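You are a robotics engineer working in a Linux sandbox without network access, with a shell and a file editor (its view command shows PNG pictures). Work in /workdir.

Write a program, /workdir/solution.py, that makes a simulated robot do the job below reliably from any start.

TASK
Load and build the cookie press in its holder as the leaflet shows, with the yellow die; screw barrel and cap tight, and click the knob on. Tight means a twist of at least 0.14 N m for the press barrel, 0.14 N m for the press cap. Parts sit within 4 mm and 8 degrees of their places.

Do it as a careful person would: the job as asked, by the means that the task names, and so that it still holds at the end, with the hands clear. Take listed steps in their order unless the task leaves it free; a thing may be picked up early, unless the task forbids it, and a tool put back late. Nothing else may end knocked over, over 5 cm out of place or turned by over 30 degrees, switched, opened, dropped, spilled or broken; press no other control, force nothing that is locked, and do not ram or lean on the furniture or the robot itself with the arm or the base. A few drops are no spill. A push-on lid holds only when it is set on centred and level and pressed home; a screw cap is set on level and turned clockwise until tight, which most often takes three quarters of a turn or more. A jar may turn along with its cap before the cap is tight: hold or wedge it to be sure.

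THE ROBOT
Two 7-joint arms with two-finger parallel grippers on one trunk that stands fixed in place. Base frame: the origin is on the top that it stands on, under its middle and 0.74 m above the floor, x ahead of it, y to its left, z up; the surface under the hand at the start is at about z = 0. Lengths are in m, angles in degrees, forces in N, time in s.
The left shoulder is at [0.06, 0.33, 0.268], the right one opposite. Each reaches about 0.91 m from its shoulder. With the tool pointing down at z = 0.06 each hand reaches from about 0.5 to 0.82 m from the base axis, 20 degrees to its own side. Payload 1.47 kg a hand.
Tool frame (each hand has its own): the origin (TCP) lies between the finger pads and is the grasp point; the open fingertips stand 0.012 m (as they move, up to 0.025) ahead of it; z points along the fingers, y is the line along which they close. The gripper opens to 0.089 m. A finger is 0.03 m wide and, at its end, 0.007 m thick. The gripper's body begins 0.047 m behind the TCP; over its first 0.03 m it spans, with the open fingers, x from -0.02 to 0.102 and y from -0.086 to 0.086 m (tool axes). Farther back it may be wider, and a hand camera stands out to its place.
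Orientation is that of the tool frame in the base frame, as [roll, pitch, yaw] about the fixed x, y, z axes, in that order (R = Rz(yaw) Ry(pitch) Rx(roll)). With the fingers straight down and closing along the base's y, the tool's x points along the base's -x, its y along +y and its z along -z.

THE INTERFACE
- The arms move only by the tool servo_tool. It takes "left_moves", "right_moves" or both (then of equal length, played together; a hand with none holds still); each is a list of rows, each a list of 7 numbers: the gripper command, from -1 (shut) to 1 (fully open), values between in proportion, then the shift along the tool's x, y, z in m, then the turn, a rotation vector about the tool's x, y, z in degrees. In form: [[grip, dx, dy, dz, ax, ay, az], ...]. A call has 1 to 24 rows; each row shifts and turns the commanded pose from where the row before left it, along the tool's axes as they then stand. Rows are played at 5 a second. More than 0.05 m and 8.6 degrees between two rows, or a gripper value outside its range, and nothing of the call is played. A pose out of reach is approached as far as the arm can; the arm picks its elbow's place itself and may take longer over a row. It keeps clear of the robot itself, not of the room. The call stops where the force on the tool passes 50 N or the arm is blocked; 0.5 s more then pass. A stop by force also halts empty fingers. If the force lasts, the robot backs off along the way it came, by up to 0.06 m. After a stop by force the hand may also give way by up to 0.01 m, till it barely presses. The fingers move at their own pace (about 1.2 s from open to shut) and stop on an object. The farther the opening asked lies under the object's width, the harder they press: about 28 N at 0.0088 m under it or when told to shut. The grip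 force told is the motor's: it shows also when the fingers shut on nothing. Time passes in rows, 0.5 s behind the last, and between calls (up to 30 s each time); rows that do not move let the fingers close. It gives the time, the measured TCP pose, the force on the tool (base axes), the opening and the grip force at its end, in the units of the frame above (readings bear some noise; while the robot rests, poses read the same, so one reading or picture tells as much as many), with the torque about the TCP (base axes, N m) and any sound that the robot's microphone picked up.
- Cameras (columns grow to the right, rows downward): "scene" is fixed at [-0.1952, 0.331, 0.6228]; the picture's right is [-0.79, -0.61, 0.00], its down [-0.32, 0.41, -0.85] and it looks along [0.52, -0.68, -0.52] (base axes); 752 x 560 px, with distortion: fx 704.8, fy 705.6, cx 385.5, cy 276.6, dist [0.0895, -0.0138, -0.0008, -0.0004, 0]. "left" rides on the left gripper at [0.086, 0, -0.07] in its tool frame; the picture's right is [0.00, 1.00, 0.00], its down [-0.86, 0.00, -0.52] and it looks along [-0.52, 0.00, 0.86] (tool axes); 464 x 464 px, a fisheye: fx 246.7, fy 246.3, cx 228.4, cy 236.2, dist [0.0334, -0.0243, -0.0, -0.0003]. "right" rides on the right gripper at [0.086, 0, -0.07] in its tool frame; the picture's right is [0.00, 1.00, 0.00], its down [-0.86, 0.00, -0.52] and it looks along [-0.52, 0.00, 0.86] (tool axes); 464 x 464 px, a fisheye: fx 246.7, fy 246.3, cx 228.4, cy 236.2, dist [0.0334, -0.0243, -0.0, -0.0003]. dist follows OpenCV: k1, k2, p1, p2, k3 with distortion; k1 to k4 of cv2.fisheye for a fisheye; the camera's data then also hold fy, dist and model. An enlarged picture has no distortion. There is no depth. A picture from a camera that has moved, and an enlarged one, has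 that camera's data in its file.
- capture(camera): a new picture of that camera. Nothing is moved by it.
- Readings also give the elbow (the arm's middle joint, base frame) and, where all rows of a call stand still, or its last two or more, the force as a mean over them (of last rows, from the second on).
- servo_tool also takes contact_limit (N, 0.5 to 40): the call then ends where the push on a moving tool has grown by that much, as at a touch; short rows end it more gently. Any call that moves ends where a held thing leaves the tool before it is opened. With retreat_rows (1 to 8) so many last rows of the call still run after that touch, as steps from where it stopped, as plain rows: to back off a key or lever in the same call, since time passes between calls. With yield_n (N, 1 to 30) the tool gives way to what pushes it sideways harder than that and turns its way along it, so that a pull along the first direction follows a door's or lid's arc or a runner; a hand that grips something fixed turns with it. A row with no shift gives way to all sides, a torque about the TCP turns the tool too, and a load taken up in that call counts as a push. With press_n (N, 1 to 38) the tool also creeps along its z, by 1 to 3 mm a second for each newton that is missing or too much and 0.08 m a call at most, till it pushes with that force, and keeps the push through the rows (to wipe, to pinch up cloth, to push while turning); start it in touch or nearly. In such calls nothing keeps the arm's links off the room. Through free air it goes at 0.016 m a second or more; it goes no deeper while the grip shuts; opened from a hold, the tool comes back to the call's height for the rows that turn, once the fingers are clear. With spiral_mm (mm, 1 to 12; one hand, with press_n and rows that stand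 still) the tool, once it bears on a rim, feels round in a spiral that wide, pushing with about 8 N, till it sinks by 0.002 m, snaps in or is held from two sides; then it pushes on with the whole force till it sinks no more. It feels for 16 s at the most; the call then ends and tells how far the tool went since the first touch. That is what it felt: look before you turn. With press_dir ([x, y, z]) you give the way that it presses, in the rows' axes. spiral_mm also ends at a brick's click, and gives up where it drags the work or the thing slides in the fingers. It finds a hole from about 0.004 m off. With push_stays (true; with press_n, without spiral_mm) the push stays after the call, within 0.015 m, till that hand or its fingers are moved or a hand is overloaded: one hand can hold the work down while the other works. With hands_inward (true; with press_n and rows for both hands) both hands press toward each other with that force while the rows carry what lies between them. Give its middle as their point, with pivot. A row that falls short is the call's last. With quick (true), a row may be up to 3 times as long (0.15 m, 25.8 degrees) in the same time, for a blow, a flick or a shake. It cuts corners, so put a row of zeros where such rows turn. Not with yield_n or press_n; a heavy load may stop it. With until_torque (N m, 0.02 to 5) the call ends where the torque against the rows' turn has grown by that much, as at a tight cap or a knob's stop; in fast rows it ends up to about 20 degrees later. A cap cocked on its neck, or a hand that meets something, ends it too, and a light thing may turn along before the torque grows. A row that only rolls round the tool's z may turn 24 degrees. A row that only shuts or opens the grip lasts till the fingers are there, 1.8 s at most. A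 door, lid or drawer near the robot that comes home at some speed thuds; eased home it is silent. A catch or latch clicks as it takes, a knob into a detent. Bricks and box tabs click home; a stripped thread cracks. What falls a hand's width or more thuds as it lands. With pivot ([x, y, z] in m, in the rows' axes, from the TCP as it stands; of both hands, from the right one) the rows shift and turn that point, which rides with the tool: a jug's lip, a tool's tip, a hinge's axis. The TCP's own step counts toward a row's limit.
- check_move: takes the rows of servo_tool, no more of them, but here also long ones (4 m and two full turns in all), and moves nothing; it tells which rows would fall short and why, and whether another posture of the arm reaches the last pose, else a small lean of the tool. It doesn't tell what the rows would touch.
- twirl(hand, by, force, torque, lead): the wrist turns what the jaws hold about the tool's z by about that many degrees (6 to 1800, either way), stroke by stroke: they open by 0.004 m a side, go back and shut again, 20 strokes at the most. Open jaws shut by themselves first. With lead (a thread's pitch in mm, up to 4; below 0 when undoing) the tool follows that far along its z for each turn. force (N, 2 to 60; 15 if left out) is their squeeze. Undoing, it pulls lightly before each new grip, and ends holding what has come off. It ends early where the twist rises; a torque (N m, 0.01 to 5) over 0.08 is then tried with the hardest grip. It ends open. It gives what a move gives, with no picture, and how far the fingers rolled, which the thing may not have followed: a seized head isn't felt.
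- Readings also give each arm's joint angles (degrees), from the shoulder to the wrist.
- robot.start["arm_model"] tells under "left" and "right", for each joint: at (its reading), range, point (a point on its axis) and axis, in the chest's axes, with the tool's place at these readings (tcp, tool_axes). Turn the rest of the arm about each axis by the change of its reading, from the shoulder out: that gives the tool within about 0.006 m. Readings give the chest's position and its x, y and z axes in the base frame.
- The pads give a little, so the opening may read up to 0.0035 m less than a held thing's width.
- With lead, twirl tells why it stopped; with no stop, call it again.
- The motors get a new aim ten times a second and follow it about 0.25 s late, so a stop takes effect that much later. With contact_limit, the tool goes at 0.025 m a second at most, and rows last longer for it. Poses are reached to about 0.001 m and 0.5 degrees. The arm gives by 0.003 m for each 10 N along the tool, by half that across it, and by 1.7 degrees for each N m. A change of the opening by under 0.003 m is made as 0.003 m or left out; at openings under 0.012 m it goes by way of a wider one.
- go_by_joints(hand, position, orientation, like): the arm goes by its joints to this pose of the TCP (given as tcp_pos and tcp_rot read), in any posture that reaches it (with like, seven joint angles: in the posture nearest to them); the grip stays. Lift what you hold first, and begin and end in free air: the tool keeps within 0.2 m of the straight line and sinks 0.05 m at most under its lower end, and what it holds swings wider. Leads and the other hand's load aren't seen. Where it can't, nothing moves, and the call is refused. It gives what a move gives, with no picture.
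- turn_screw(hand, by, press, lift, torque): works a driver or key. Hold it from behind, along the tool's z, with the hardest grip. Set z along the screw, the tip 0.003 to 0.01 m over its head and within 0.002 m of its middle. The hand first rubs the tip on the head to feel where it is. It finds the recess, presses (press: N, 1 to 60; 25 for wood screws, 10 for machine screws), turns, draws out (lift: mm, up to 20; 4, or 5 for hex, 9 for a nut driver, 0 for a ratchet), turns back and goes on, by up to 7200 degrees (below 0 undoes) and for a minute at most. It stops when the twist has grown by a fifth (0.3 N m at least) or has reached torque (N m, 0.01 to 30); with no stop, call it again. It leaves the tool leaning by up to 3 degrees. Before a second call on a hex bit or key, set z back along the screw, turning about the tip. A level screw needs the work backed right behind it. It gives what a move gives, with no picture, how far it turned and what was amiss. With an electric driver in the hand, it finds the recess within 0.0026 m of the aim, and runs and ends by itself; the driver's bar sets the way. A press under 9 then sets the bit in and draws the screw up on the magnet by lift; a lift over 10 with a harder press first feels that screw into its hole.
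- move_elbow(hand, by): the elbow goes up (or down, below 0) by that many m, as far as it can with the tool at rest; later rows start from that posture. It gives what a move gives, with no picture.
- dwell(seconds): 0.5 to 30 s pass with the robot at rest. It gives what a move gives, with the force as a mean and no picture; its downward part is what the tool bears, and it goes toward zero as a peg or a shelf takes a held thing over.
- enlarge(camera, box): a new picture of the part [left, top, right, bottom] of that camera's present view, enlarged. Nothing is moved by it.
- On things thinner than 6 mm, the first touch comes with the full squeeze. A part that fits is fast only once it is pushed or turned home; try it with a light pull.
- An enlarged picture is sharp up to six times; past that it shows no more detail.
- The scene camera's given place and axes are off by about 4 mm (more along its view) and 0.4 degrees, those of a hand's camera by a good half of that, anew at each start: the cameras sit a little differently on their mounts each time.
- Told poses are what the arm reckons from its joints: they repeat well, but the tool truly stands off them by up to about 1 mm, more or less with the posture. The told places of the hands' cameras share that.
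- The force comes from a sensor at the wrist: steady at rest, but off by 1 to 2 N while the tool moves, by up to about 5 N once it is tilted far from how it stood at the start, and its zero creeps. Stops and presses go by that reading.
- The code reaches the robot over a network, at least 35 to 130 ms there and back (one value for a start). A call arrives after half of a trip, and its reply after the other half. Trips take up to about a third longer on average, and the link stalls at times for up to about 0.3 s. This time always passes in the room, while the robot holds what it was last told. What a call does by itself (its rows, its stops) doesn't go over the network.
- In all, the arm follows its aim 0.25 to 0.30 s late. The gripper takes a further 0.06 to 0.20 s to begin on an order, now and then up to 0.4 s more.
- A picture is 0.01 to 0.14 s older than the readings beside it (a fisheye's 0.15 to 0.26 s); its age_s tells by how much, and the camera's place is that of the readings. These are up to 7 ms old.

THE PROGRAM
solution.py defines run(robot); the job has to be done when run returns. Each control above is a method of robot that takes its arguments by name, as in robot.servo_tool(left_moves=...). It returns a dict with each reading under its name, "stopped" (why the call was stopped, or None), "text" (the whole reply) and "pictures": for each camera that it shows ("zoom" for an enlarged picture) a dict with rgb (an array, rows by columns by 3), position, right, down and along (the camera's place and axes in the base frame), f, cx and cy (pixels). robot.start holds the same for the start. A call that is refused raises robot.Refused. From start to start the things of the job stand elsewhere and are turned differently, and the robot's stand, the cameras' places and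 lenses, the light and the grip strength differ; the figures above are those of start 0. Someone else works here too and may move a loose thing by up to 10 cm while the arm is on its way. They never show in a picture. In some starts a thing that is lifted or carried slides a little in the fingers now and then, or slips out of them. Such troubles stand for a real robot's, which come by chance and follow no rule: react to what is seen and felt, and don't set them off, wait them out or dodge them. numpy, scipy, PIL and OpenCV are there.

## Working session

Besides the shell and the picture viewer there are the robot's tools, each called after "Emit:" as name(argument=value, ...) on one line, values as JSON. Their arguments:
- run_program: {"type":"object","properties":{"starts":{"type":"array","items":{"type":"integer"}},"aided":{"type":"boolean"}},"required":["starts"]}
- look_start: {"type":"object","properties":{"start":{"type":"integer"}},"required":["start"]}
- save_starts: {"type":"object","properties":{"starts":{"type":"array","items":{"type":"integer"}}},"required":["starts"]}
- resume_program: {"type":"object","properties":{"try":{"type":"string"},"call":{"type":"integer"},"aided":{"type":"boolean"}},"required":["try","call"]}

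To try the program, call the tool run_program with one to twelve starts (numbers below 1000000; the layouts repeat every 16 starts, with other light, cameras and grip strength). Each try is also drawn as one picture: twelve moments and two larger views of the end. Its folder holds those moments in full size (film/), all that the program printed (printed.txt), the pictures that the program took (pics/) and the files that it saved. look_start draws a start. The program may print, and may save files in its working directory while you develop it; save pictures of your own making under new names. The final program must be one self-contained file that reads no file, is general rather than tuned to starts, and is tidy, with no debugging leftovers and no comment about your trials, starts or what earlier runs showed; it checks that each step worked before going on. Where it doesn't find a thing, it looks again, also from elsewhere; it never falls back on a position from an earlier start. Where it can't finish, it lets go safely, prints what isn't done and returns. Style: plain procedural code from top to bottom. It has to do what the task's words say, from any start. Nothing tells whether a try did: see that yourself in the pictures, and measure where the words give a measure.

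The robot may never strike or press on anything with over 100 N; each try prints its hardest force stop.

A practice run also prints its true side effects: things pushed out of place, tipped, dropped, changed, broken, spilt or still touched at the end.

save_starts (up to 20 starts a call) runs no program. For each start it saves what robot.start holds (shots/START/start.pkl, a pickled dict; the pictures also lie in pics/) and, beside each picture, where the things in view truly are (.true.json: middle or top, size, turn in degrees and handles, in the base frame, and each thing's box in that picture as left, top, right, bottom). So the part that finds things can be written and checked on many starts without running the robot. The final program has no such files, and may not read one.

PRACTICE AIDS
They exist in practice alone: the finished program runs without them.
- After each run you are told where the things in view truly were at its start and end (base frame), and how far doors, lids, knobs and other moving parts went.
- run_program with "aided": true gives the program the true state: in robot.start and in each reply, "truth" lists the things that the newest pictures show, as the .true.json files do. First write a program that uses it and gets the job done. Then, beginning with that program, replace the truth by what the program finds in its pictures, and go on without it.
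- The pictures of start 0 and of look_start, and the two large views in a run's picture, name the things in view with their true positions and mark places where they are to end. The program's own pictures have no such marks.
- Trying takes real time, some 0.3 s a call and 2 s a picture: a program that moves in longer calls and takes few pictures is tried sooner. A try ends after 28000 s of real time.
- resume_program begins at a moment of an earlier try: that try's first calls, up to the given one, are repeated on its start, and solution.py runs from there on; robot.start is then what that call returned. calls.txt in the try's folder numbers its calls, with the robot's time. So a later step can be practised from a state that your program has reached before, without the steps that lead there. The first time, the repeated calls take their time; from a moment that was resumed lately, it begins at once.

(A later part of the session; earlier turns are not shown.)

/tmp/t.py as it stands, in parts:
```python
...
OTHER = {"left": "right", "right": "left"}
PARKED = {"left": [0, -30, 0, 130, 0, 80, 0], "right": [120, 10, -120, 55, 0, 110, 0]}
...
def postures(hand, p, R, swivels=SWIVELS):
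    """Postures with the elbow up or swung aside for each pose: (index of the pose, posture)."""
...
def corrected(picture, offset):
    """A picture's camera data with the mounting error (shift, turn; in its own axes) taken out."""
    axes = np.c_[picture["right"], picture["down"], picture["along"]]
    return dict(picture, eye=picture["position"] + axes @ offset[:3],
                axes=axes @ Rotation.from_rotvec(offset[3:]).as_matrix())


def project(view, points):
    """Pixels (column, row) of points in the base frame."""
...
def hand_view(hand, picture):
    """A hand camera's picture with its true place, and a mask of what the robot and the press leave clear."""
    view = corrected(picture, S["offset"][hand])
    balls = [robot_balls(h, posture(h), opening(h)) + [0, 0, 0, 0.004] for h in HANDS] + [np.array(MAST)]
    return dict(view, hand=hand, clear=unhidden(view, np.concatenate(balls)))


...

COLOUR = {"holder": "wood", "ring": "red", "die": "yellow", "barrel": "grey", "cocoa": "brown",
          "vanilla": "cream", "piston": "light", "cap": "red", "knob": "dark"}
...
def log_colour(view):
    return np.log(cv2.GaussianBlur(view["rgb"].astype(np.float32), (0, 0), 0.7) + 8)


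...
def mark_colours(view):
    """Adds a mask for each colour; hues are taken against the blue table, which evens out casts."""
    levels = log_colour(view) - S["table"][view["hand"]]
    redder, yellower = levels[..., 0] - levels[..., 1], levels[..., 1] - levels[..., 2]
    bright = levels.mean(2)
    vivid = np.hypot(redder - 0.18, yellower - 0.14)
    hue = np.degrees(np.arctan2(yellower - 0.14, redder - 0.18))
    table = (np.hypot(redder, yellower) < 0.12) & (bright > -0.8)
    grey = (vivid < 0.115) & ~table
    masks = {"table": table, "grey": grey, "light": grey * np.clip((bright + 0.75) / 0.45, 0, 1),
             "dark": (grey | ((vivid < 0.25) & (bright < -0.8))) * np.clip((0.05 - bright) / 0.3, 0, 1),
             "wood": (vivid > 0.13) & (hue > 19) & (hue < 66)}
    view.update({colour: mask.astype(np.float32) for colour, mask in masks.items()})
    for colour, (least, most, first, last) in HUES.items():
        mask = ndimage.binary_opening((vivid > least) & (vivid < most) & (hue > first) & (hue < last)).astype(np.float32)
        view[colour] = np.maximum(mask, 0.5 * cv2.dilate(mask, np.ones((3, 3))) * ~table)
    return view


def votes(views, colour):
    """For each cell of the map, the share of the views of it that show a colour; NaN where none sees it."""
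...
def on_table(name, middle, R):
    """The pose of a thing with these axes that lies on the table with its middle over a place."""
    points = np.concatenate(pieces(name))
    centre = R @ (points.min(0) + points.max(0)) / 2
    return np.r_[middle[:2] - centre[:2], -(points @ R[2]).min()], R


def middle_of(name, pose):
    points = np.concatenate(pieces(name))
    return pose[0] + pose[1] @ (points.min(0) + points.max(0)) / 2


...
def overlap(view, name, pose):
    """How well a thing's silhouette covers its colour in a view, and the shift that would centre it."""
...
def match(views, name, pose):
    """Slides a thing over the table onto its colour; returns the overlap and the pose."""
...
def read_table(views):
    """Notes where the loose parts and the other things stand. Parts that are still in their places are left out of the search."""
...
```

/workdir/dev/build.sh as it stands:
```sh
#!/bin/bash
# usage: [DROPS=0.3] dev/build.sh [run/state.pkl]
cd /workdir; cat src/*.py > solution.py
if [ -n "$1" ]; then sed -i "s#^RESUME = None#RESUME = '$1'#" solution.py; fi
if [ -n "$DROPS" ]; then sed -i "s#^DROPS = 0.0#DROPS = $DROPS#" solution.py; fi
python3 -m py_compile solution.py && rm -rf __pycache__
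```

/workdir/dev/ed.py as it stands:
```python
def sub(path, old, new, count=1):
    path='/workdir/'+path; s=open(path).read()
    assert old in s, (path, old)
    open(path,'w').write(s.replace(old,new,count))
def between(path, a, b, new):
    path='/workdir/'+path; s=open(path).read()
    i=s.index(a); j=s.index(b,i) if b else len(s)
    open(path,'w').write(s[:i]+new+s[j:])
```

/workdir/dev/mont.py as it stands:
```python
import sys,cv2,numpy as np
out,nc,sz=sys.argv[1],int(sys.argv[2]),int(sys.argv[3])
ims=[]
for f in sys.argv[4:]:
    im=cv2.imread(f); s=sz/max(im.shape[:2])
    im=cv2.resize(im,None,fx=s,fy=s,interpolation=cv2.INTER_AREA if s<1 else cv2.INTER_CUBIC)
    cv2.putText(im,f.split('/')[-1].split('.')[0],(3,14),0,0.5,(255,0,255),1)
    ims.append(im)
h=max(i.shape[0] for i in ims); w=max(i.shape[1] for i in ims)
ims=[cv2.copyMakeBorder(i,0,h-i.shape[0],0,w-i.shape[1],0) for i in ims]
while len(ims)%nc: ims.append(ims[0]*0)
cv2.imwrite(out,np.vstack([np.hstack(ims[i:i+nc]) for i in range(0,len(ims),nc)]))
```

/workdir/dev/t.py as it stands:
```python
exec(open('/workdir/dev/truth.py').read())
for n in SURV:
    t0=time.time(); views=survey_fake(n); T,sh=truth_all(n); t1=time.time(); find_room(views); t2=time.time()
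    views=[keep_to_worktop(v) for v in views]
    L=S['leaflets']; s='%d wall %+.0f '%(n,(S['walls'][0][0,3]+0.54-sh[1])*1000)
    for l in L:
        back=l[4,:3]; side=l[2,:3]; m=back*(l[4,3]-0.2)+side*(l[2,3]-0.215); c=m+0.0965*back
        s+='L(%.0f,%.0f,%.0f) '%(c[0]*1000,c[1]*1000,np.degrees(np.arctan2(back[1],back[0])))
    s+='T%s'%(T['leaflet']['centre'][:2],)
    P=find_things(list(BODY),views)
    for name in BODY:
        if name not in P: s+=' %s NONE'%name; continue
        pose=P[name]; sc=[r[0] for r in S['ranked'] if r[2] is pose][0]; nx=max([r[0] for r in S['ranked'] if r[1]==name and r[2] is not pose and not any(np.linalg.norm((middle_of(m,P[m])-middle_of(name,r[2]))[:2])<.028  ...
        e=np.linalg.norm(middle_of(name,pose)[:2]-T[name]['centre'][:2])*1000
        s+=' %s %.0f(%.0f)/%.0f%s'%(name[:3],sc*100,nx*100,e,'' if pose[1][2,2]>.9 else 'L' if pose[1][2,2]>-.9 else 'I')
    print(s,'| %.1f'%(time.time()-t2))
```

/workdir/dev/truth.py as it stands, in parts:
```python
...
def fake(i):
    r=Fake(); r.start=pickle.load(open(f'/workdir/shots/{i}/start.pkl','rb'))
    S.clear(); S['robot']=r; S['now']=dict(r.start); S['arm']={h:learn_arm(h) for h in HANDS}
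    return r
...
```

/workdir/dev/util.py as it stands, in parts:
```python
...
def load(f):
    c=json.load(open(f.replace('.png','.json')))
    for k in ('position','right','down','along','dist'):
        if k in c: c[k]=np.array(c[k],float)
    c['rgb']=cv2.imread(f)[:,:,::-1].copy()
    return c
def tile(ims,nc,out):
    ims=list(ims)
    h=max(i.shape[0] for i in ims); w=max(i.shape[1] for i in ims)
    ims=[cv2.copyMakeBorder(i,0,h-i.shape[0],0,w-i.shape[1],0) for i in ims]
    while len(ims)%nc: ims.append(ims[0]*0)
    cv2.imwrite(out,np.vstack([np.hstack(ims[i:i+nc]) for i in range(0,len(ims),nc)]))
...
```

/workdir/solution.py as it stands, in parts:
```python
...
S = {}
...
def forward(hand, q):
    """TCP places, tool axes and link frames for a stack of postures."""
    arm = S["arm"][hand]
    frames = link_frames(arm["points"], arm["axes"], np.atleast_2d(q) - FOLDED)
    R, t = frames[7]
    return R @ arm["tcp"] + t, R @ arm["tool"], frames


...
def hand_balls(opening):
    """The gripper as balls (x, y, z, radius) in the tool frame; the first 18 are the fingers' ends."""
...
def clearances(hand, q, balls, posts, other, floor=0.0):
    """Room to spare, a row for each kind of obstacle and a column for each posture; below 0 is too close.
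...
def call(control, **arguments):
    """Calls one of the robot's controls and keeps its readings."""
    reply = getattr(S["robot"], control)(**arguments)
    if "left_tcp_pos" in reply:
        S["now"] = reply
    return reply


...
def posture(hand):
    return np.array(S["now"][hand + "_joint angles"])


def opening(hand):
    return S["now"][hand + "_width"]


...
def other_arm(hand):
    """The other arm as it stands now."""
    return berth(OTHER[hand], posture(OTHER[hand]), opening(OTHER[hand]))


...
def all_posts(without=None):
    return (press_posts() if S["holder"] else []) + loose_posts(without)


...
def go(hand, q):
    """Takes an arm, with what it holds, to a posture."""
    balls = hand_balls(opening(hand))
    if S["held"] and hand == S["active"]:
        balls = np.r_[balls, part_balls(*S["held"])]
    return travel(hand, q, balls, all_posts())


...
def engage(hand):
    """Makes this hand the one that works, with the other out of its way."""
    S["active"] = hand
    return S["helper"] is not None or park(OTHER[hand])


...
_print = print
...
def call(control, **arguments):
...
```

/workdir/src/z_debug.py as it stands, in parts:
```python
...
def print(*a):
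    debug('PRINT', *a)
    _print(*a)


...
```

```bash
cd /workdir; cat > dev/x2.py <<'EOF'

def fit_knob():
    hand = "right"
    engage(hand)
    go(hand, [-22, -41, 14, 160, 1, 78, 22])
    tests = [[-52,-48,20,169,1,84,-28], [-52,-48,20,169,1,84,152], [-63,-38,45,164,3,85,145], [-34,-46,0,169,-9,85,164], [-8,-52,-18,170,-22,90,-10],
             [-52,-44,20,168,0,81,-28], [-52,-48,20,165,1,84,-28], [-52,-40,20,169,1,84,-28], [-52,-48,20,169,1,70,-28], [-52,-48,20,169,1,78,-28], [19,-44,20,168,0,81,151],[19,-48,20,169,1,84,151]]
    for q in tests:
        q = np.array(q, float)
        tcp, tool, _ = forward(hand, q)
        angles = Rotation.from_matrix(tool[0]).as_euler("xyz", degrees=True)
        c = clearances(hand, q[None], hand_balls(opening(hand)), all_posts(), other_arm(hand))[:, 0]
        try:
            r = call("go_by_joints", hand=hand, position=tcp[0].tolist(), orientation=angles.tolist(), like=q.tolist())
            _print(q, tcp[0], np.round(c * 1000), 'OK', posture(hand), r["stopped"])
            go(hand, [-22, -41, 14, 160, 1, 78, 22])
        except S["robot"].Refused as e:
            _print(q, tcp[0], np.round(c * 1000), 'REFUSED', str(e)[:400])
    S["built"].append("knob")
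    return True
EOF
dev/build.sh 033_start15/s452_knob.pkl; cat dev/x2.py >> solution.py; python3 dev/mont.py v/a.png 2 640 runs/033_start15/pics/{009,011,014,016}_right.png
```

```text
(no output)
```

Emit:
resume_program(try="033_start15", call=452)

```text
start 15: the program ran to its end; ended at 676 s after 26 calls; force stops 0; side effects: none; picture: runs/034_start15/film.png
truly, at the start (base frame, m): press ring middle [0.182, -0.285, 0.011], turned 58.0 degrees; press die middle [0.389, -0.084, 0.004], turned -33.0 degrees; cocoa dough middle [0.288, -0.298, 0.014], turned -39.0 degrees; vanilla dough middle [0.215, -0.364, 0.014], turned -155.0 degrees; press piston middle [0.298, -0.409, 0.035], turned -51.0 degrees; press barrel middle [0.471, 0.009, 0.022], turned 93.0 degrees; press cap middle [0.195, -0.079, 0.008], turned -157.0 degrees; press die middle [0.343, 0.01, 0.004], turned -90.0 degrees; leaflet middle [0.583, -0.268, 0.133], turned -92.0 degrees; round mould cup middle [0.408, 0.145, 0.015], turned -90.0 degrees; hexagon mould cup middle [0.328, 0.145, 0.015], turned -106.0 degrees; press die middle [0.258, 0.01, 0.004], turned -90.0 degrees; mould button middle [0.438, 0.23, 0.008], turned -90.0 degrees; square mould cup middle [0.248, 0.153, 0.015], turned -98.0 degrees; mould button middle [0.243, 0.212, 0.008], turned -90.0 degrees; leaflet middle [0.622, 0.34, 0.133], turned -90.0 degrees
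truly, at the end (base frame, m): press ring middle [0.328, -0.19, 0.023], turned 147.0 degrees; press die middle [0.328, -0.189, 0.02], turned -4.0 degrees; cocoa dough middle [0.328, -0.191, 0.038], turned 81.0 degrees; vanilla dough middle [0.328, -0.191, 0.066], turned 178.0 degrees; press piston middle [0.329, -0.19, 0.115], turned -6.0 degrees; press barrel middle [0.328, -0.19, 0.068], turned -62.0 degrees; press cap middle [0.328, -0.19, 0.11], turned 158.0 degrees; press knob middle [0.118, -0.424, 0.012], turned 62.0 degrees; leaflet middle [0.622, 0.34, 0.133], turned -90.0 degrees; mould button middle [0.438, 0.23, 0.008], turned -90.0 degrees; mould spring middle [0.243, 0.33, 0.01], turned -90.0 degrees; mould button middle [0.243, 0.27, 0.008], turned -90.0 degrees; round mould cup middle [0.408, 0.145, 0.015], turned -90.0 degrees; hexagon mould cup middle [0.328, 0.145, 0.015], turned -106.0 degrees; mould button middle [0.243, 0.212, 0.008], turned -90.0 degrees; square stamp middle [0.408, 0.527, 0.032], turned -81.0 degrees
[-52. -48.  20. 169.   1.  84. -28.] [ 0.1289 -0.4225  0.1371] [ 25.  17.  99. 222. 220.  28.  12.  73. 274. 132.] OK [-49.8 -47.8  17.5 169.1  -0.3  84.1 -26.7] None
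[-52. -48.  20. 169.   1.  84. 152.] [ 0.1287 -0.4225  0.1372] [ 25.  17.  99. 222. 220.   8.  12.  73. 274. 140.] REFUSED it found no way there; nothing moved
[-63. -38.  45. 164.   3.  85. 145.] [ 0.1298 -0.4184  0.1334] [ 53.  25.  94. 200. 188.  20.   3.  77. 282. 131.] REFUSED it found no way there; nothing moved
[-34. -46.   0. 169.  -9.  85. 164.] [ 0.1286 -0.4213  0.1367] [ 10.  18.  99. 222. 220.   7.  12. 133. 326. 139.] REFUSED it found no way there; nothing moved
[ -8. -52. -18. 170. -22.  90. -10.] [ 0.1311 -0.4212  0.1381] [ 14.  23. 100. 224. 222.  17.   5. 155. 399. 134.] REFUSED it found no way there; nothing moved
[-52. -44.  20. 168.   0.  81. -28.] [ 0.1369 -0.4301  0.1323] [ 19.  10.  94. 220. 215.  37.  23.  83. 286. 127.] OK [-50.3 -43.8  18.1 168.   -1.   81.1 -26.9] None
[-52. -48.  20. 165.   1.  84. -28.] [ 0.1521 -0.4341  0.1574] [ 24.   8. 119. 251. 245.  51.  36.  73. 274. 159.] OK [-49.5 -48.   17.4 165.2  -0.2  84.  -26.7] None
[-52. -40.  20. 169.   1.  84. -28.] [ 0.117  -0.4073  0.1224] [ 17.  28.  78. 198. 194.  14.  -5.  95. 296. 104.] REFUSED it found no way there; nothing moved
[-52. -48.  20. 169.   1.  70. -28.] [ 0.1774 -0.4625  0.1345] [ 23. -15. 100. 239. 231.  73.  73.  73. 274. 135.] OK [-50.1 -47.3  18.  169.   -0.6  70.1 -26.3] None
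[-52. -48.  20. 169.   1.  78. -28.] [ 0.1493 -0.4399  0.1342] [ 24.   3.  95. 229. 224.  50.  38.  73. 274. 136.] OK [-50.  -47.5  17.9 169.   -0.2  77.9 -26.5] None
[ 19. -44.  20. 168.   0.  81. 151.] [ 0.1798 -0.2901  0.1324] [ 32. 184.  91. 113. 215.  20.  22. 171. 375. 135.] OK [ 17.2 -44.3  21.8 168.    1.   81.  149.8] None
[ 19. -48.  20. 169.   1.  84. 151.] [ 0.17   -0.2952  0.1372] [ 26. 180. 102. 123. 220.   9.  12. 171. 383. 140.] REFUSED it found no way there; nothing moved
The press is built.
```

View /workdir/v/a.png

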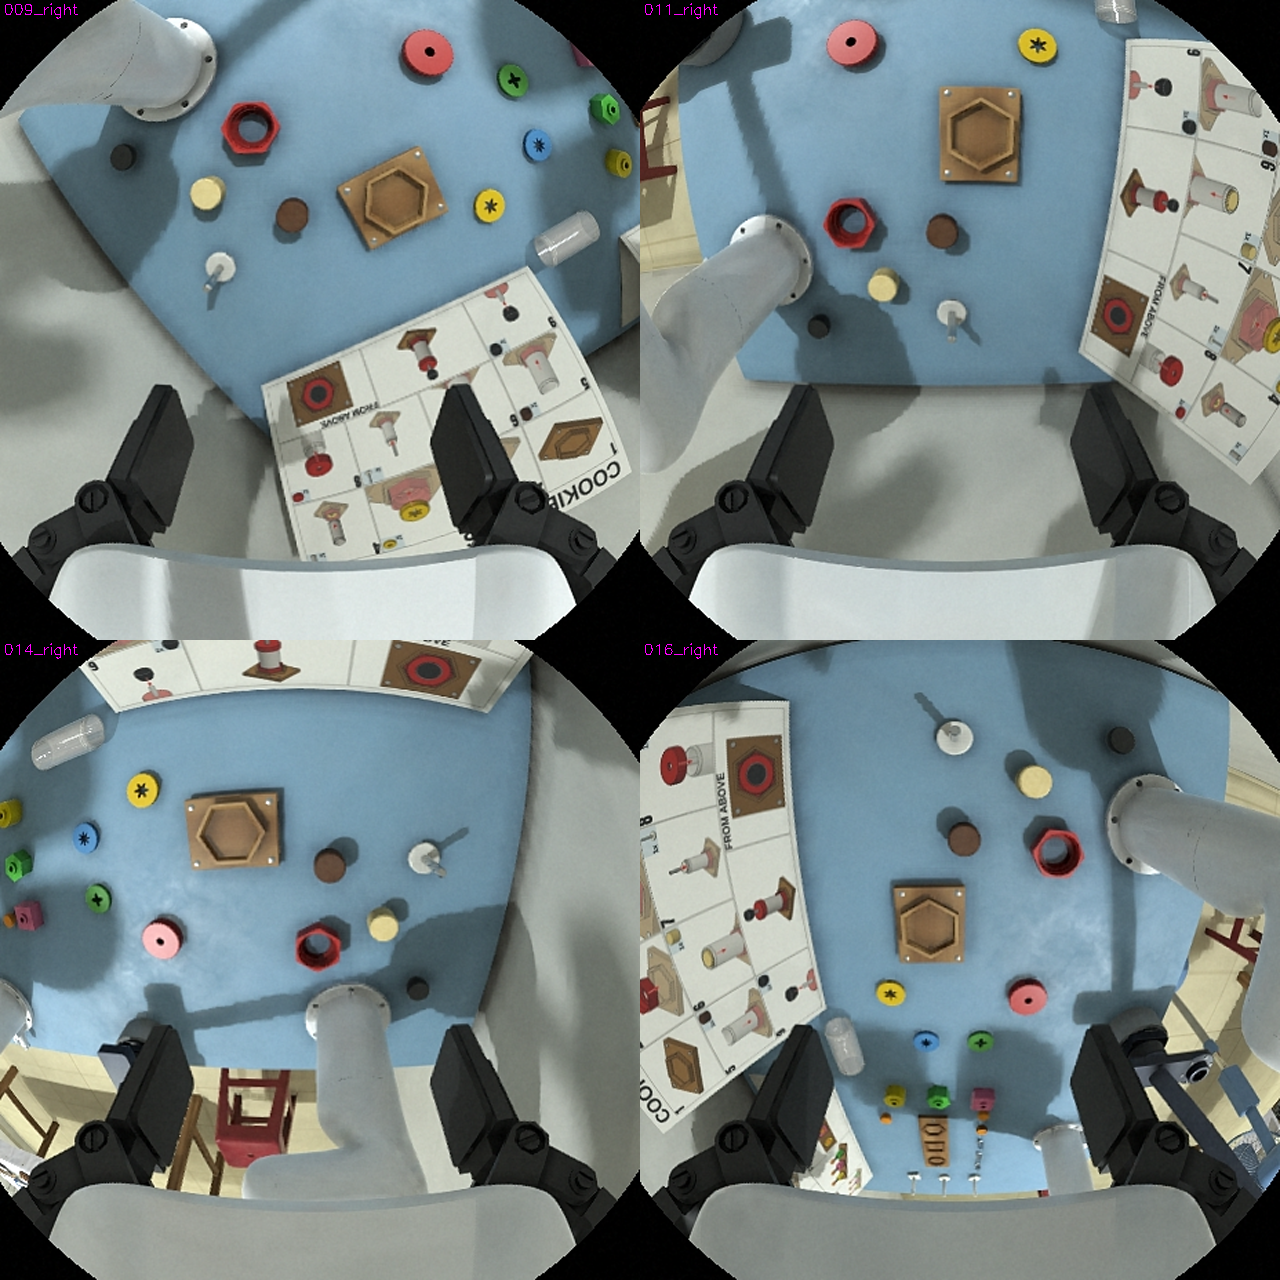

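```bash
cd /workdir; python3 dev/mont.py v/a.png 4 400 runs/033_start7/pics/{258,260,263,265}_left.png runs/033_start7/pics/{274,277,279,281}_right.png; cat dev/t4.py | head -40; grep -n "capture" runs/033_start7/calls.txt | sed -n 9,26p
```

```text
exec(open('/workdir/dev/truth.py').read())
def setup(n):
    views=survey_fake(n); S.update(foreign=[],shunned={h:[] for h in HANDS}); find_room(views); views=[keep_to_worktop(v) for v in views]
    P=find_things(list(BODY),views); h=P.pop('holder')
    S.update(things=P,built=[],clutter=[],helper=None,active='right',random=np.random.default_rng(0),headroom=0.095)
    S['holder']={k:np.r_[h[0][:2],heading(h[1][:,0])] for k in HANDS}
    S['clutter']=find_clutter(views); return views
if __name__=='__main__':
  ims=[]
  for n in SURV:
    views=setup(n); s='%d clutter %d: '%(n,len(S['clutter']))
    im=np.zeros(GRID.shape[:2]+(3,),np.uint8); im[S['worktop']]=(120,80,40); im[...,1]=np.nan_to_num(votes(views,'table'))*120
    for col,ps in (((255,255,255),all_posts()),((0,0,255),S['clutter'])):
        for x,y,r,h in ps: cv2.circle(im,(int((y+.75)/CELL),int((x+.08)/CELL)),int(r/CELL),col,1)
    for sp in free_spots('barrel'): cv2.circle(im,(int((sp[1]+.75)/CELL),int((sp[0]+.08)/CELL)),2,(0,255,255),-1)
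    ims.append(im[::-1,::-1])
    t0=time.time()
    for name in GRIP:
        pl=plan_fitting_grasps(name,S['things'][name],HANDS)
        if pl: s+=' %s %s%.0f'%(name,pl[0]['hand'][0],pl[0]['merit']*1000)
        else:
            a=plan_staging(name,lambda p:bool(plan_fitting_grasps(name,p,HANDS)))
            if a is None: s+=' %s NONE'%name
            else: s+=' %s[%s%.0f l%.0f>%.0f w%.0f]'%(name.upper(),a['hand'][0],a['merit']*1000,lean_of(S['things'][name][1]@a['hold'][1].T),a['lean'],a['width']*1000)
        S['things'].pop(name); S['built'].append(name)
    print(s,'%.1fs'%(time.time()-t0),flush=True)
  tile(ims[:9],3,'v/a.png')
222:222 339.7 s capture
224:224 342.3 s capture
226:226 345.1 s capture
228:228 347.9 s capture
237:237 362.3 s capture
239:239 364.5 s capture
241:241 367.3 s capture
243:243 370.3 s capture
247:247 378.6 s capture
249:249 380.4 s capture
252:252 384.4 s capture
254:254 387.1 s capture
263:263 400.0 s capture
265:265 402.5 s capture
267:267 405.4 s capture
269:269 408.3 s capture
273:273 417.0 s capture
275:275 419.5 s capture
```

View /workdir/v/a.png

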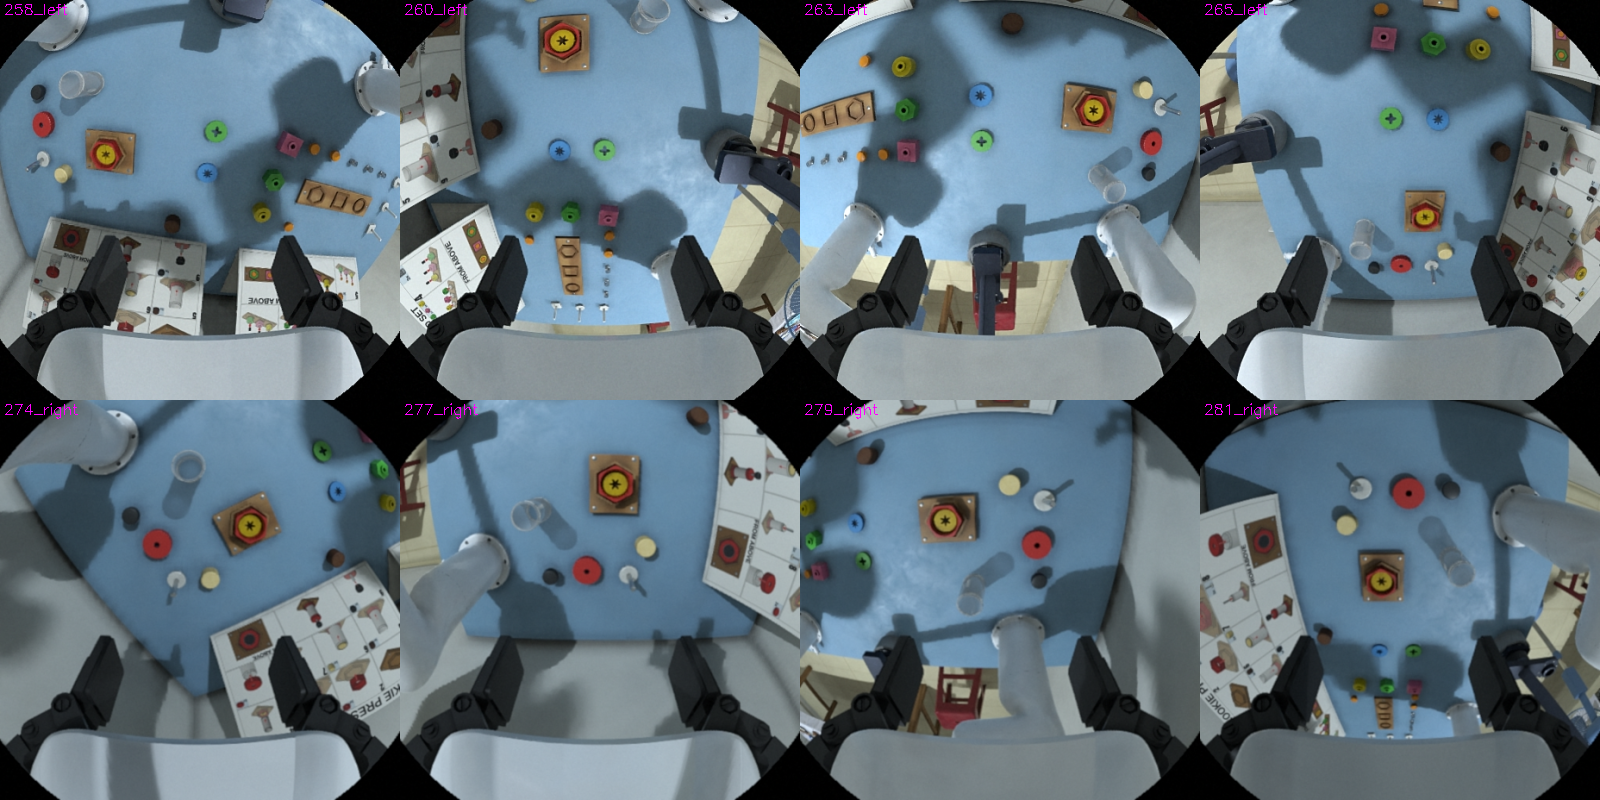

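```bash
cd /workdir; cat dev/truth.py dev/util.py; cat runs/033_start7/pics/258_left.json
```

```text
import pickle,json,glob,sys,time
np.set_printoptions(precision=4,suppress=True,linewidth=170)
exec(open('/workdir/dev/util.py').read())
class Fake: pass
def truth_of(i):
    T={}
    for cam in ['scene','left','right']:
        for t in json.load(open(f'/workdir/shots/{i%16}/pics/000_{cam}.true.json'))['things']:
            T[(t['name'],tuple(t['centre']))]=t
    T=list(T.values()); out={}
    dies=[t for t in T if t['name']=='press die' and t['yaw']==-90 and t['tilt']==0]
    blue=max(dies,key=lambda t:t['centre'][0])
    for t in T:
        n=t['name'].replace('press ','').replace(' dough','')
        if t in dies: n='blue' if t is blue else 'green'
        if n=='leaflet' and t['centre'][1]>0.1: n='leaflet2'
        while n in out: n+='_'
        out[n]=t
    sh=np.array(blue['centre'][:2])-[0.343,0.01]
    return out,sh
def fake(i):
    r=Fake(); r.start=pickle.load(open(f'/workdir/shots/{i}/start.pkl','rb'))
    S.clear(); S['robot']=r; S['now']=dict(r.start); S['arm']={h:learn_arm(h) for h in HANDS}
    return r
def survey_views(n,run=None):
    d=run or glob.glob(f'/workdir/runs/01[56]_start{n}')[0]
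    fs=[f for f in sorted(glob.glob(d+'/pics/*.png')) if ('_left' in f or '_right' in f) and '/000_' not in f][:8]
    return [dict(corrected(load(f),np.zeros(6)),hand='left' if '_left' in f else 'right') for f in fs]
SURV=[16,17,18,19,20,21,22,23,24,25,26,27,30,31]
def truth_all(n):
    T,sh=truth_of(n)
    if 'knob' not in T: T['knob']=dict(centre=[0.118,-0.424,0.012],yaw=62.,size=[.032,.032,.024])
    T['holder']=dict(centre=[0.3285+sh[0],-0.19+sh[1],0.01],yaw=0.)
    return T,sh
def survey_fake(n):
    fake(n%16); S['offset']={h:np.zeros(6) for h in HANDS}; out=[]
    d=glob.glob(f'/workdir/runs/01[56]_start{n}')[0]
    fs=[f for f in sorted(glob.glob(d+'/pics/*.png')) if ('_left' in f or '_right' in f) and '/000_' not in f][:8]
    Q=[[-30,-54,25,139,20,92,j] for j in (-164,-104,-14,76)]+[[59,-14,0,116,0,78,j] for j in (-111,-31,59,149)]
    S['lens']={h:learn_lens(h) for h in HANDS}
    for f,q in zip(fs,Q):
        h='left' if '_left' in f else 'right'; pic=load(f); v=corrected(pic,np.zeros(6))
        R=v['axes']@S['lens'][h]['axes'].T; p=v['eye']-R@S['lens'][h]['eye']
        q,_=inverse(h,p,R[None],[q]); S['now'][h+'_joint angles']=q[0]; S['now'][OTHER[h]+'_joint angles']=PARKED[OTHER[h]]
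        out.append(hand_view(h,pic))
    S['table']={h:table_colour([v for v in out if v['hand']==h]) for h in HANDS}
    return [mark_colours(v) for v in out]
def label_image(v):
    im=np.full(v['rgb'].shape,(90,0,90),np.uint8)
    for c,col in dict(table=(200,160,120),light=(255,255,255),dark=(0,0,0),red=(0,0,255),brown=(20,70,130),cream=(160,230,255),yellow=(0,220,220)).items(): im[v[c]>0]=col
    im[v['clear']==0]=im[v['clear']==0]//2+np.array([0,100,0],np.uint8)
    return im
import json,glob
def load(f):
    c=json.load(open(f.replace('.png','.json')))
    for k in ('position','right','down','along','dist'):
        if k in c: c[k]=np.array(c[k],float)
    c['rgb']=cv2.imread(f)[:,:,::-1].copy()
    return c
def tile(ims,nc,out):
    ims=list(ims)
    h=max(i.shape[0] for i in ims); w=max(i.shape[1] for i in ims)
    ims=[cv2.copyMakeBorder(i,0,h-i.shape[0],0,w-i.shape[1],0) for i in ims]
    while len(ims)%nc: ims.append(ims[0]*0)
    cv2.imwrite(out,np.vstack([np.hstack(ims[i:i+nc]) for i in range(0,len(ims),nc)]))
def draw_body(im,view,body,pose,col=(0,255,0),sc=1):
    _,px,n=outline(view,[body@pose[1].T+pose[0]])
    for u in px[::2]: cv2.circle(im,tuple(np.round((u+0.5)*sc*8-4).astype(int)),4,col,-1,cv2.LINE_AA,3)
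{"position": [0.1855, -0.0353, 0.3934], "right": [-0.177, 0.9842, -0.0016], "down": [0.8443, 0.1526, 0.5137], "along": [0.5059, 0.0895, -0.858], "f": 246.7, "cx": 228.4, "cy": 236.2, "fy": 246.3, "dist": [0.0334, -0.0243, -0.0, -0.0003], "model": "fisheye", "age_s": 0.166}
```

```bash
cd /workdir; cat > dev/t14.py <<'EOF'
exec(open('/workdir/dev/truth.py').read())
def replay(run, ckpt, files):
    fake(int(run.split('start')[1]) % 16)
    S.update(pickle.load(open(f'/workdir/runs/{run}/{ckpt}', 'rb'))); S['now'] = dict(S['now'])
    out = []
    for f in files:
        h = 'left' if '_left' in f else 'right'; pic = load(f); v = corrected(pic, np.zeros(6))
        R = v['axes'] @ S['lens'][h]['axes'].T; p = v['eye'] - R @ S['lens'][h]['eye']
        _, q = postures(h, p, R[None], [0] if h == 'left' else [25, 0, 50])
        S['now'][h + '_joint angles'] = q[0]; S['now'][OTHER[h] + '_joint angles'] = PARKED[OTHER[h]]; S['now'][h + '_width'] = 0.089
        out.append(hand_view(h, pic))
    return out
def debug(*a): print(*a)
if __name__ == '__main__':
    run = '033_start7'
    fs = sorted([f for f in glob.glob(f'/workdir/runs/{run}/pics/*.png') if ('_left' in f or '_right' in f)], key=lambda f: int(f.split('/')[-1].split('_')[0]))
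    fs = [f for f in fs if int(f.split('/')[-1].split('_')[0]) > 250]
    views = replay(run, 's218_barrel.pkl', fs[:8])
    read_table(views)
    print([(round(s, 2), n, np.round(middle_of(n, p) * 1000), p[1][2, 2]) for s, n, p in S['ranked']])
    pose = on_table('barrel', np.array([0.195, -0.233, 0]), np.eye(3))
    print([overlap(v, 'barrel', pose) for v in views], match(views, 'barrel', pose))
    ims = []
    for v in views:
        c = project(v, middle_of('barrel', pose)).astype(int)
        a = v['rgb'][:, :, ::-1].copy(); b = np.dstack([v['table'] * 200, v['grey'] * 255, v['grey'] * 255 + (1 - v['clear']) * 100]).clip(0, 255).astype(np.uint8)
        ims += [cv2.resize(cv2.getRectSubPix(x, (90, 90), tuple(map(float, c))), (270, 270), interpolation=cv2.INTER_NEAREST) for x in (a, b)]
    g = np.nan_to_num(votes(views, 'grey'))[110:170, 230:290]
    ims.append(cv2.resize(np.dstack([g * 255, g * 255, (g > 0.4) * 255]).astype(np.uint8), (270, 270), interpolation=cv2.INTER_NEAREST))
    tile(ims, 6, 'v/a.png')
EOF
cat src/[a-i]_*.py dev/t14.py > /tmp/t.py; python3 /tmp/t.py
```

```text
things cap 280 -353 1; vanilla 388 -301 1; piston 362 -363 1; cocoa 474 -41 1; knob 212 -363 1;
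[(np.float64(0.23), 'barrel', array([ 201., -230.,   44.]), np.float64(1.0)), (np.float64(0.0), 'barrel', array([341., 459.,  44.]), np.float64(1.0))]
[(np.float64(0.804675511048494), array([-0.0008,  0.0021])), (np.float64(0.5406450606276748), array([0.0032, 0.0046])), (np.float64(0.7040629923289314), array([0.0023, 0.0032])), (np.float64(0.764245014245014), array([-0.0002,  0.0041])), (np.float64(0.21748588997230714), array([ 0.0128, -0.0045])), (np.float64(0.3022372078188363), array([0.0071, 0.0033])), (np.float64(0.2312379617249118), array([0.0121, 0.001 ])), (np.float64(0.20733753095795387), array([ 0.0065, -0.0057]))] (np.float64(0.43936068616172463), (array([ 0.1967, -0.2298,  0.    ]), array([[1., 0., 0.],
       [0., 1., 0.],
       [0., 0., 1.]])))
```

View /workdir/v/a.png

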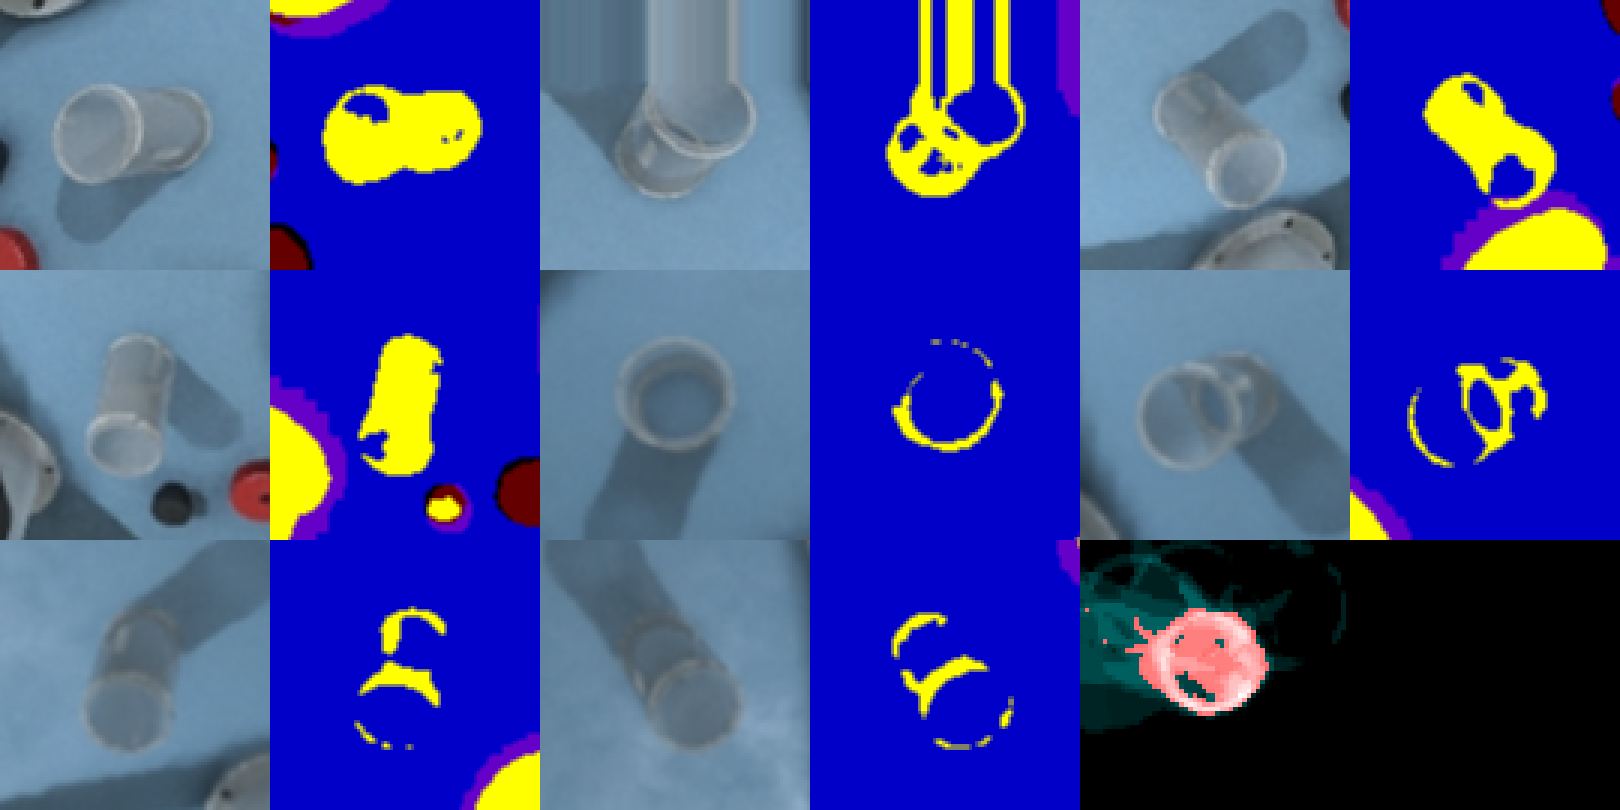

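```bash
cd /workdir; cat > dev/t15.py <<'EOF'
exec(open('/workdir/dev/t14.py').read().split("if __name__")[0])
run = '033_start7'
fs = sorted([f for f in glob.glob(f'/workdir/runs/{run}/pics/*.png') if ('_left' in f or '_right' in f)], key=lambda f: int(f.split('/')[-1].split('_')[0]))
fs = [f for f in fs if int(f.split('/')[-1].split('_')[0]) > 250]
views = replay(run, 's218_barrel.pkl', fs[:8])
ims = []
for v in views[2:]:
    levels = log_colour(v) - S["table"][v["hand"]]
    w = levels[..., 0] - levels[..., 2]
    im = cv2.applyColorMap(np.clip((w + 0.1) / 0.4 * 255, 0, 255).astype(np.uint8), cv2.COLORMAP_TURBO)
    ims.append(im[:380])
print(S['table'], np.exp(S['table']['left']) - 8, np.exp(S['table']['right']) - 8)
tile(ims, 3, 'v/a.png')
EOF
cat src/[a-i]_*.py dev/t15.py > /tmp/t.py; python3 /tmp/t.py
```

```text
{'right': array([4.6361, 4.8792, 5.0371], dtype=float32), 'left': array([4.8294, 5.0698, 5.2155], dtype=float32)} [117.1377 151.1438 176.1086] [ 95.1463 123.5208 146.0171]
```

View /workdir/v/a.png

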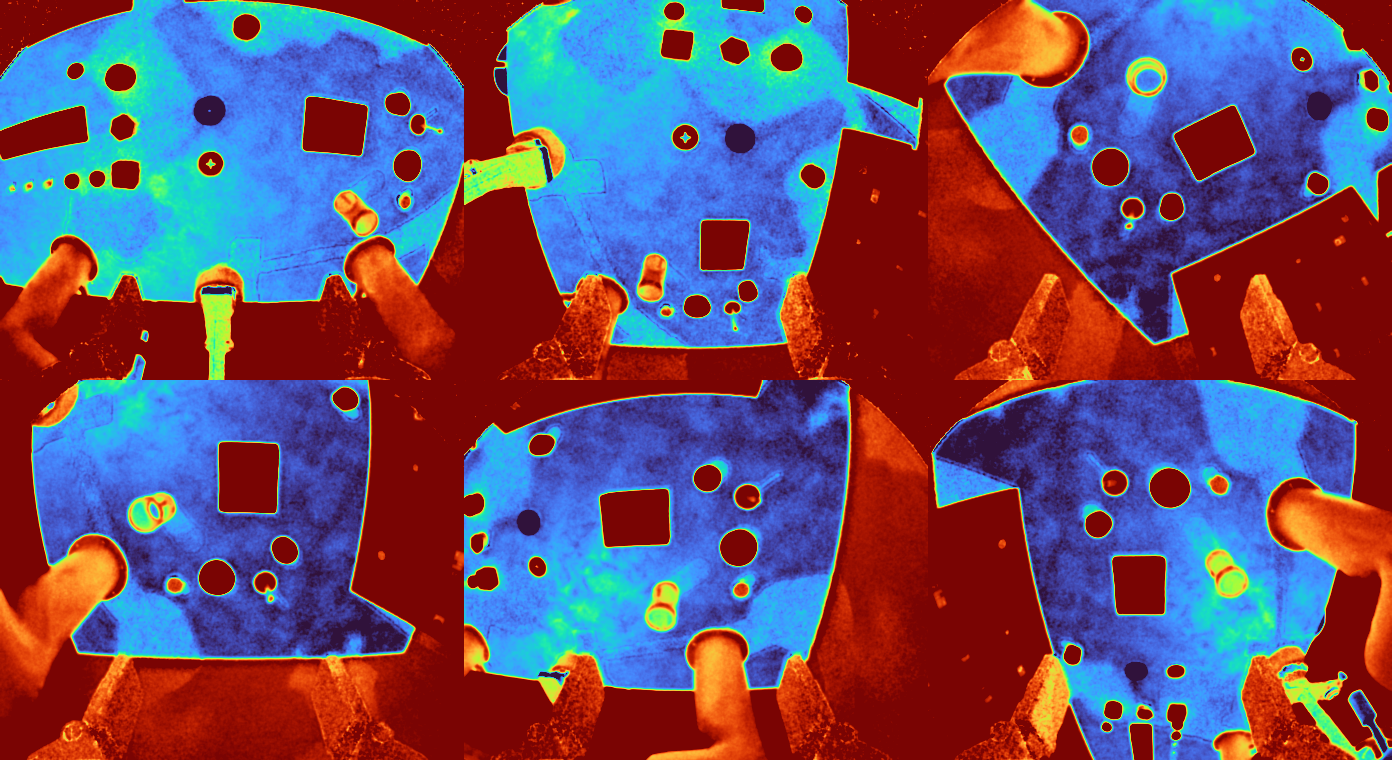

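```bash
cd /workdir; cat dev/t8.py; ls dev; cat > /tmp/e.py <<'EOF'
exec(open('/workdir/dev/ed.py').read())
sub('src/f_find.py', '"barrel": "grey", "cocoa"', '"barrel": "hazy", "cocoa"')
sub('src/f_find.py', '''    masks = {"table": table, "grey": grey, "light"''', '''    # A single wall of the see-through barrel shows only against the table right round it.
    warm = redder + yellower
    bare = (table & (warm < 0.09)).astype(np.float32)
    around = cv2.blur(warm * bare, (81, 81)) / np.maximum(cv2.blur(bare, (81, 81)), 0.01)
    masks = {"table": table, "grey": grey, "hazy": grey | (table & (warm > around + 0.09)),
             "light"''')
EOF
python3 /tmp/e.py; sed -n 25,45p src/f_find.py; sed -i "s/v\['grey'\] \* 255, v\['grey'\]/v['hazy'] * 255, v['hazy']/; s/votes(views, 'grey')/votes(views, 'hazy')/" dev/t14.py; cat src/[a-i]_*.py dev/t14.py > /tmp/t.py; python3 /tmp/t.py
```

```text
import pickle,sys,glob,time
exec(open('/workdir/dev/util.py').read())
np.set_printoptions(precision=1,suppress=True,linewidth=170)
def debug(*a): pass
rng=np.random.default_rng(0)
names=sys.argv[1].split(','); pat=sys.argv[2] if len(sys.argv)>2 else '0[12][0-9]_*'
ims=[]
for name in names:
  rows={}
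  for f in sorted(glob.glob(f'/workdir/runs/{pat}/d*_inspect_{name}.pkl')):
    d=pickle.load(open(f,'rb')); t=d.get('truth')
    if not t: continue
    S['table']=d['table']; c=np.array(t['centre'])
    if np.linalg.norm(middle_of(name,d['pose'])-c)>0.015: continue
    v=mark_colours(dict(d['view'],rgb=d['rgb'],clear=d['clear'].astype(np.float32)))
    up=round(np.cos(np.radians(t['tilt'])))
    if name in ('barrel','cocoa','vanilla','die'): up=abs(up)
    att=resting_attitudes(name); bad=False
    for cls in {round(R[2,2]) for R in att}:
        R=att[rng.choice([k for k,R in enumerate(att) if round(R[2,2])==cls])]
        sup,pose=recognise(v,name,on_table(name,c+rng.uniform(-0.005,0.005,3),R))
        err=np.linalg.norm((middle_of(name,pose)-c)[:2])*1000
        rows.setdefault(up,[]).append((sup*100,err))
        if (round(pose[1][2,2])!=up or err>2.2 or sup<0.55) and not bad:
            bad=True; print('  ',f[14:],'true',t['tilt'],'expected',cls,'got',round(pose[1][2,2]),'sup %.2f err %.1f'%(sup,err))
            im=v['rgb'][:,:,::-1].copy(); im[v['clear']==0]=im[v['clear']==0]*0.8+np.array([0,40,0])
            for u in outline(v,[b@pose[1].T+pose[0] for b in features(v,name,pose)])[1]: cv2.circle(im,tuple(np.round(u*8).astype(int)),8,(0,255,0),-1,cv2.LINE_AA,3)
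            im=cv2.resize(im,(390,390)); cv2.putText(im,f[14:30],(3,14),0,0.5,(255,0,255),1); ims.append(im)
  for up,r in rows.items(): r=np.array(r); print(name,up,len(r),'support mean/min',r[:,0].mean().round(),r[:,0].min().round(),'err mean/max',r[:,1].mean().round(1),r[:,1].max().round(1))
if ims: tile(ims[:12],4,'/workdir/v/a.png')
base.py
body.py
build.sh
e1.py
e2.py
e3.py
e4.py
e4b.py
e5.py
e5_full.py
e6.py
ed.py
kin.py
mont.py
raw.py
show.sh
t.py
t10.py
t11.py
t12.py
t13.py
t14.py
t15.py
t2.py
t3.py
t4.py
t5.py
t6.py
t7.py
t8.py
t9.py
truth.py
util.py
x1.py
x2.py

def mark_colours(view):
    """Adds a mask for each colour; hues are taken against the blue table, which evens out casts."""
    levels = log_colour(view) - S["table"][view["hand"]]
    redder, yellower = levels[..., 0] - levels[..., 1], levels[..., 1] - levels[..., 2]
    bright = levels.mean(2)
    vivid = np.hypot(redder - 0.18, yellower - 0.14)
    hue = np.degrees(np.arctan2(yellower - 0.14, redder - 0.18))
    table = (np.hypot(redder, yellower) < 0.12) & (bright > -0.8)
    grey = (vivid < 0.115) & ~table
    # A single wall of the see-through barrel shows only against the table right round it.
    warm = redder + yellower
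    bare = (table & (warm < 0.09)).astype(np.float32)
    around = cv2.blur(warm * bare, (81, 81)) / np.maximum(cv2.blur(bare, (81, 81)), 0.01)
    masks = {"table": table, "grey": grey, "hazy": grey | (table & (warm > around + 0.09)),
             "light": grey * np.clip((bright + 0.75) / 0.45, 0, 1),
             "dark": (grey | ((vivid < 0.25) & (bright < -0.8))) * np.clip((0.05 - bright) / 0.3, 0, 1),
             "wood": (vivid > 0.13) & (hue > 19) & (hue < 66)}
    view.update({colour: mask.astype(np.float32) for colour, mask in masks.items()})
    for colour, (least, most, first, last) in HUES.items():
        mask = ndimage.binary_opening((vivid > least) & (vivid < most) & (hue > first) & (hue < last)).astype(np.float32)
things cap 280 -353 1; vanilla 388 -301 1; piston 362 -363 1; cocoa 474 -41 1; knob 212 -363 1; barrel 196 -233 1;
[(np.float64(0.81), 'barrel', array([ 196., -233.,   44.]), np.float64(1.0)), (np.float64(0.14), 'barrel', array([244., 235.,  22.]), np.float64(2.220446049250313e-16)), (np.float64(0.04), 'barrel', array([427., 189.,  22.]), np.float64(2.220446049250313e-16)), (np.float64(0.0), 'barrel', array([348., 450.,  44.]), np.float64(1.0))]
[(np.float64(0.9066728861335983), array([-0.0019,  0.0009])), (np.float64(0.933757117546019), array([-0.0012, -0.0003])), (np.float64(0.9574400262587305), array([-0.    ,  0.0006])), (np.float64(0.9020641006183063), array([-0.0012,  0.0025])), (np.float64(0.7238486907283223), array([0.001, 0.001])), (np.float64(0.8405660298552347), array([0.0007, 0.0006])), (np.float64(0.8583558328433863), array([0.0022, 0.0001])), (np.float64(0.7943342745201041), array([ 0.001 , -0.0029]))] (np.float64(0.8693253859756314), (array([ 0.195 , -0.2326,  0.    ]), array([[1., 0., 0.],
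       [0., 1., 0.],
       [0., 0., 1.]])))
```

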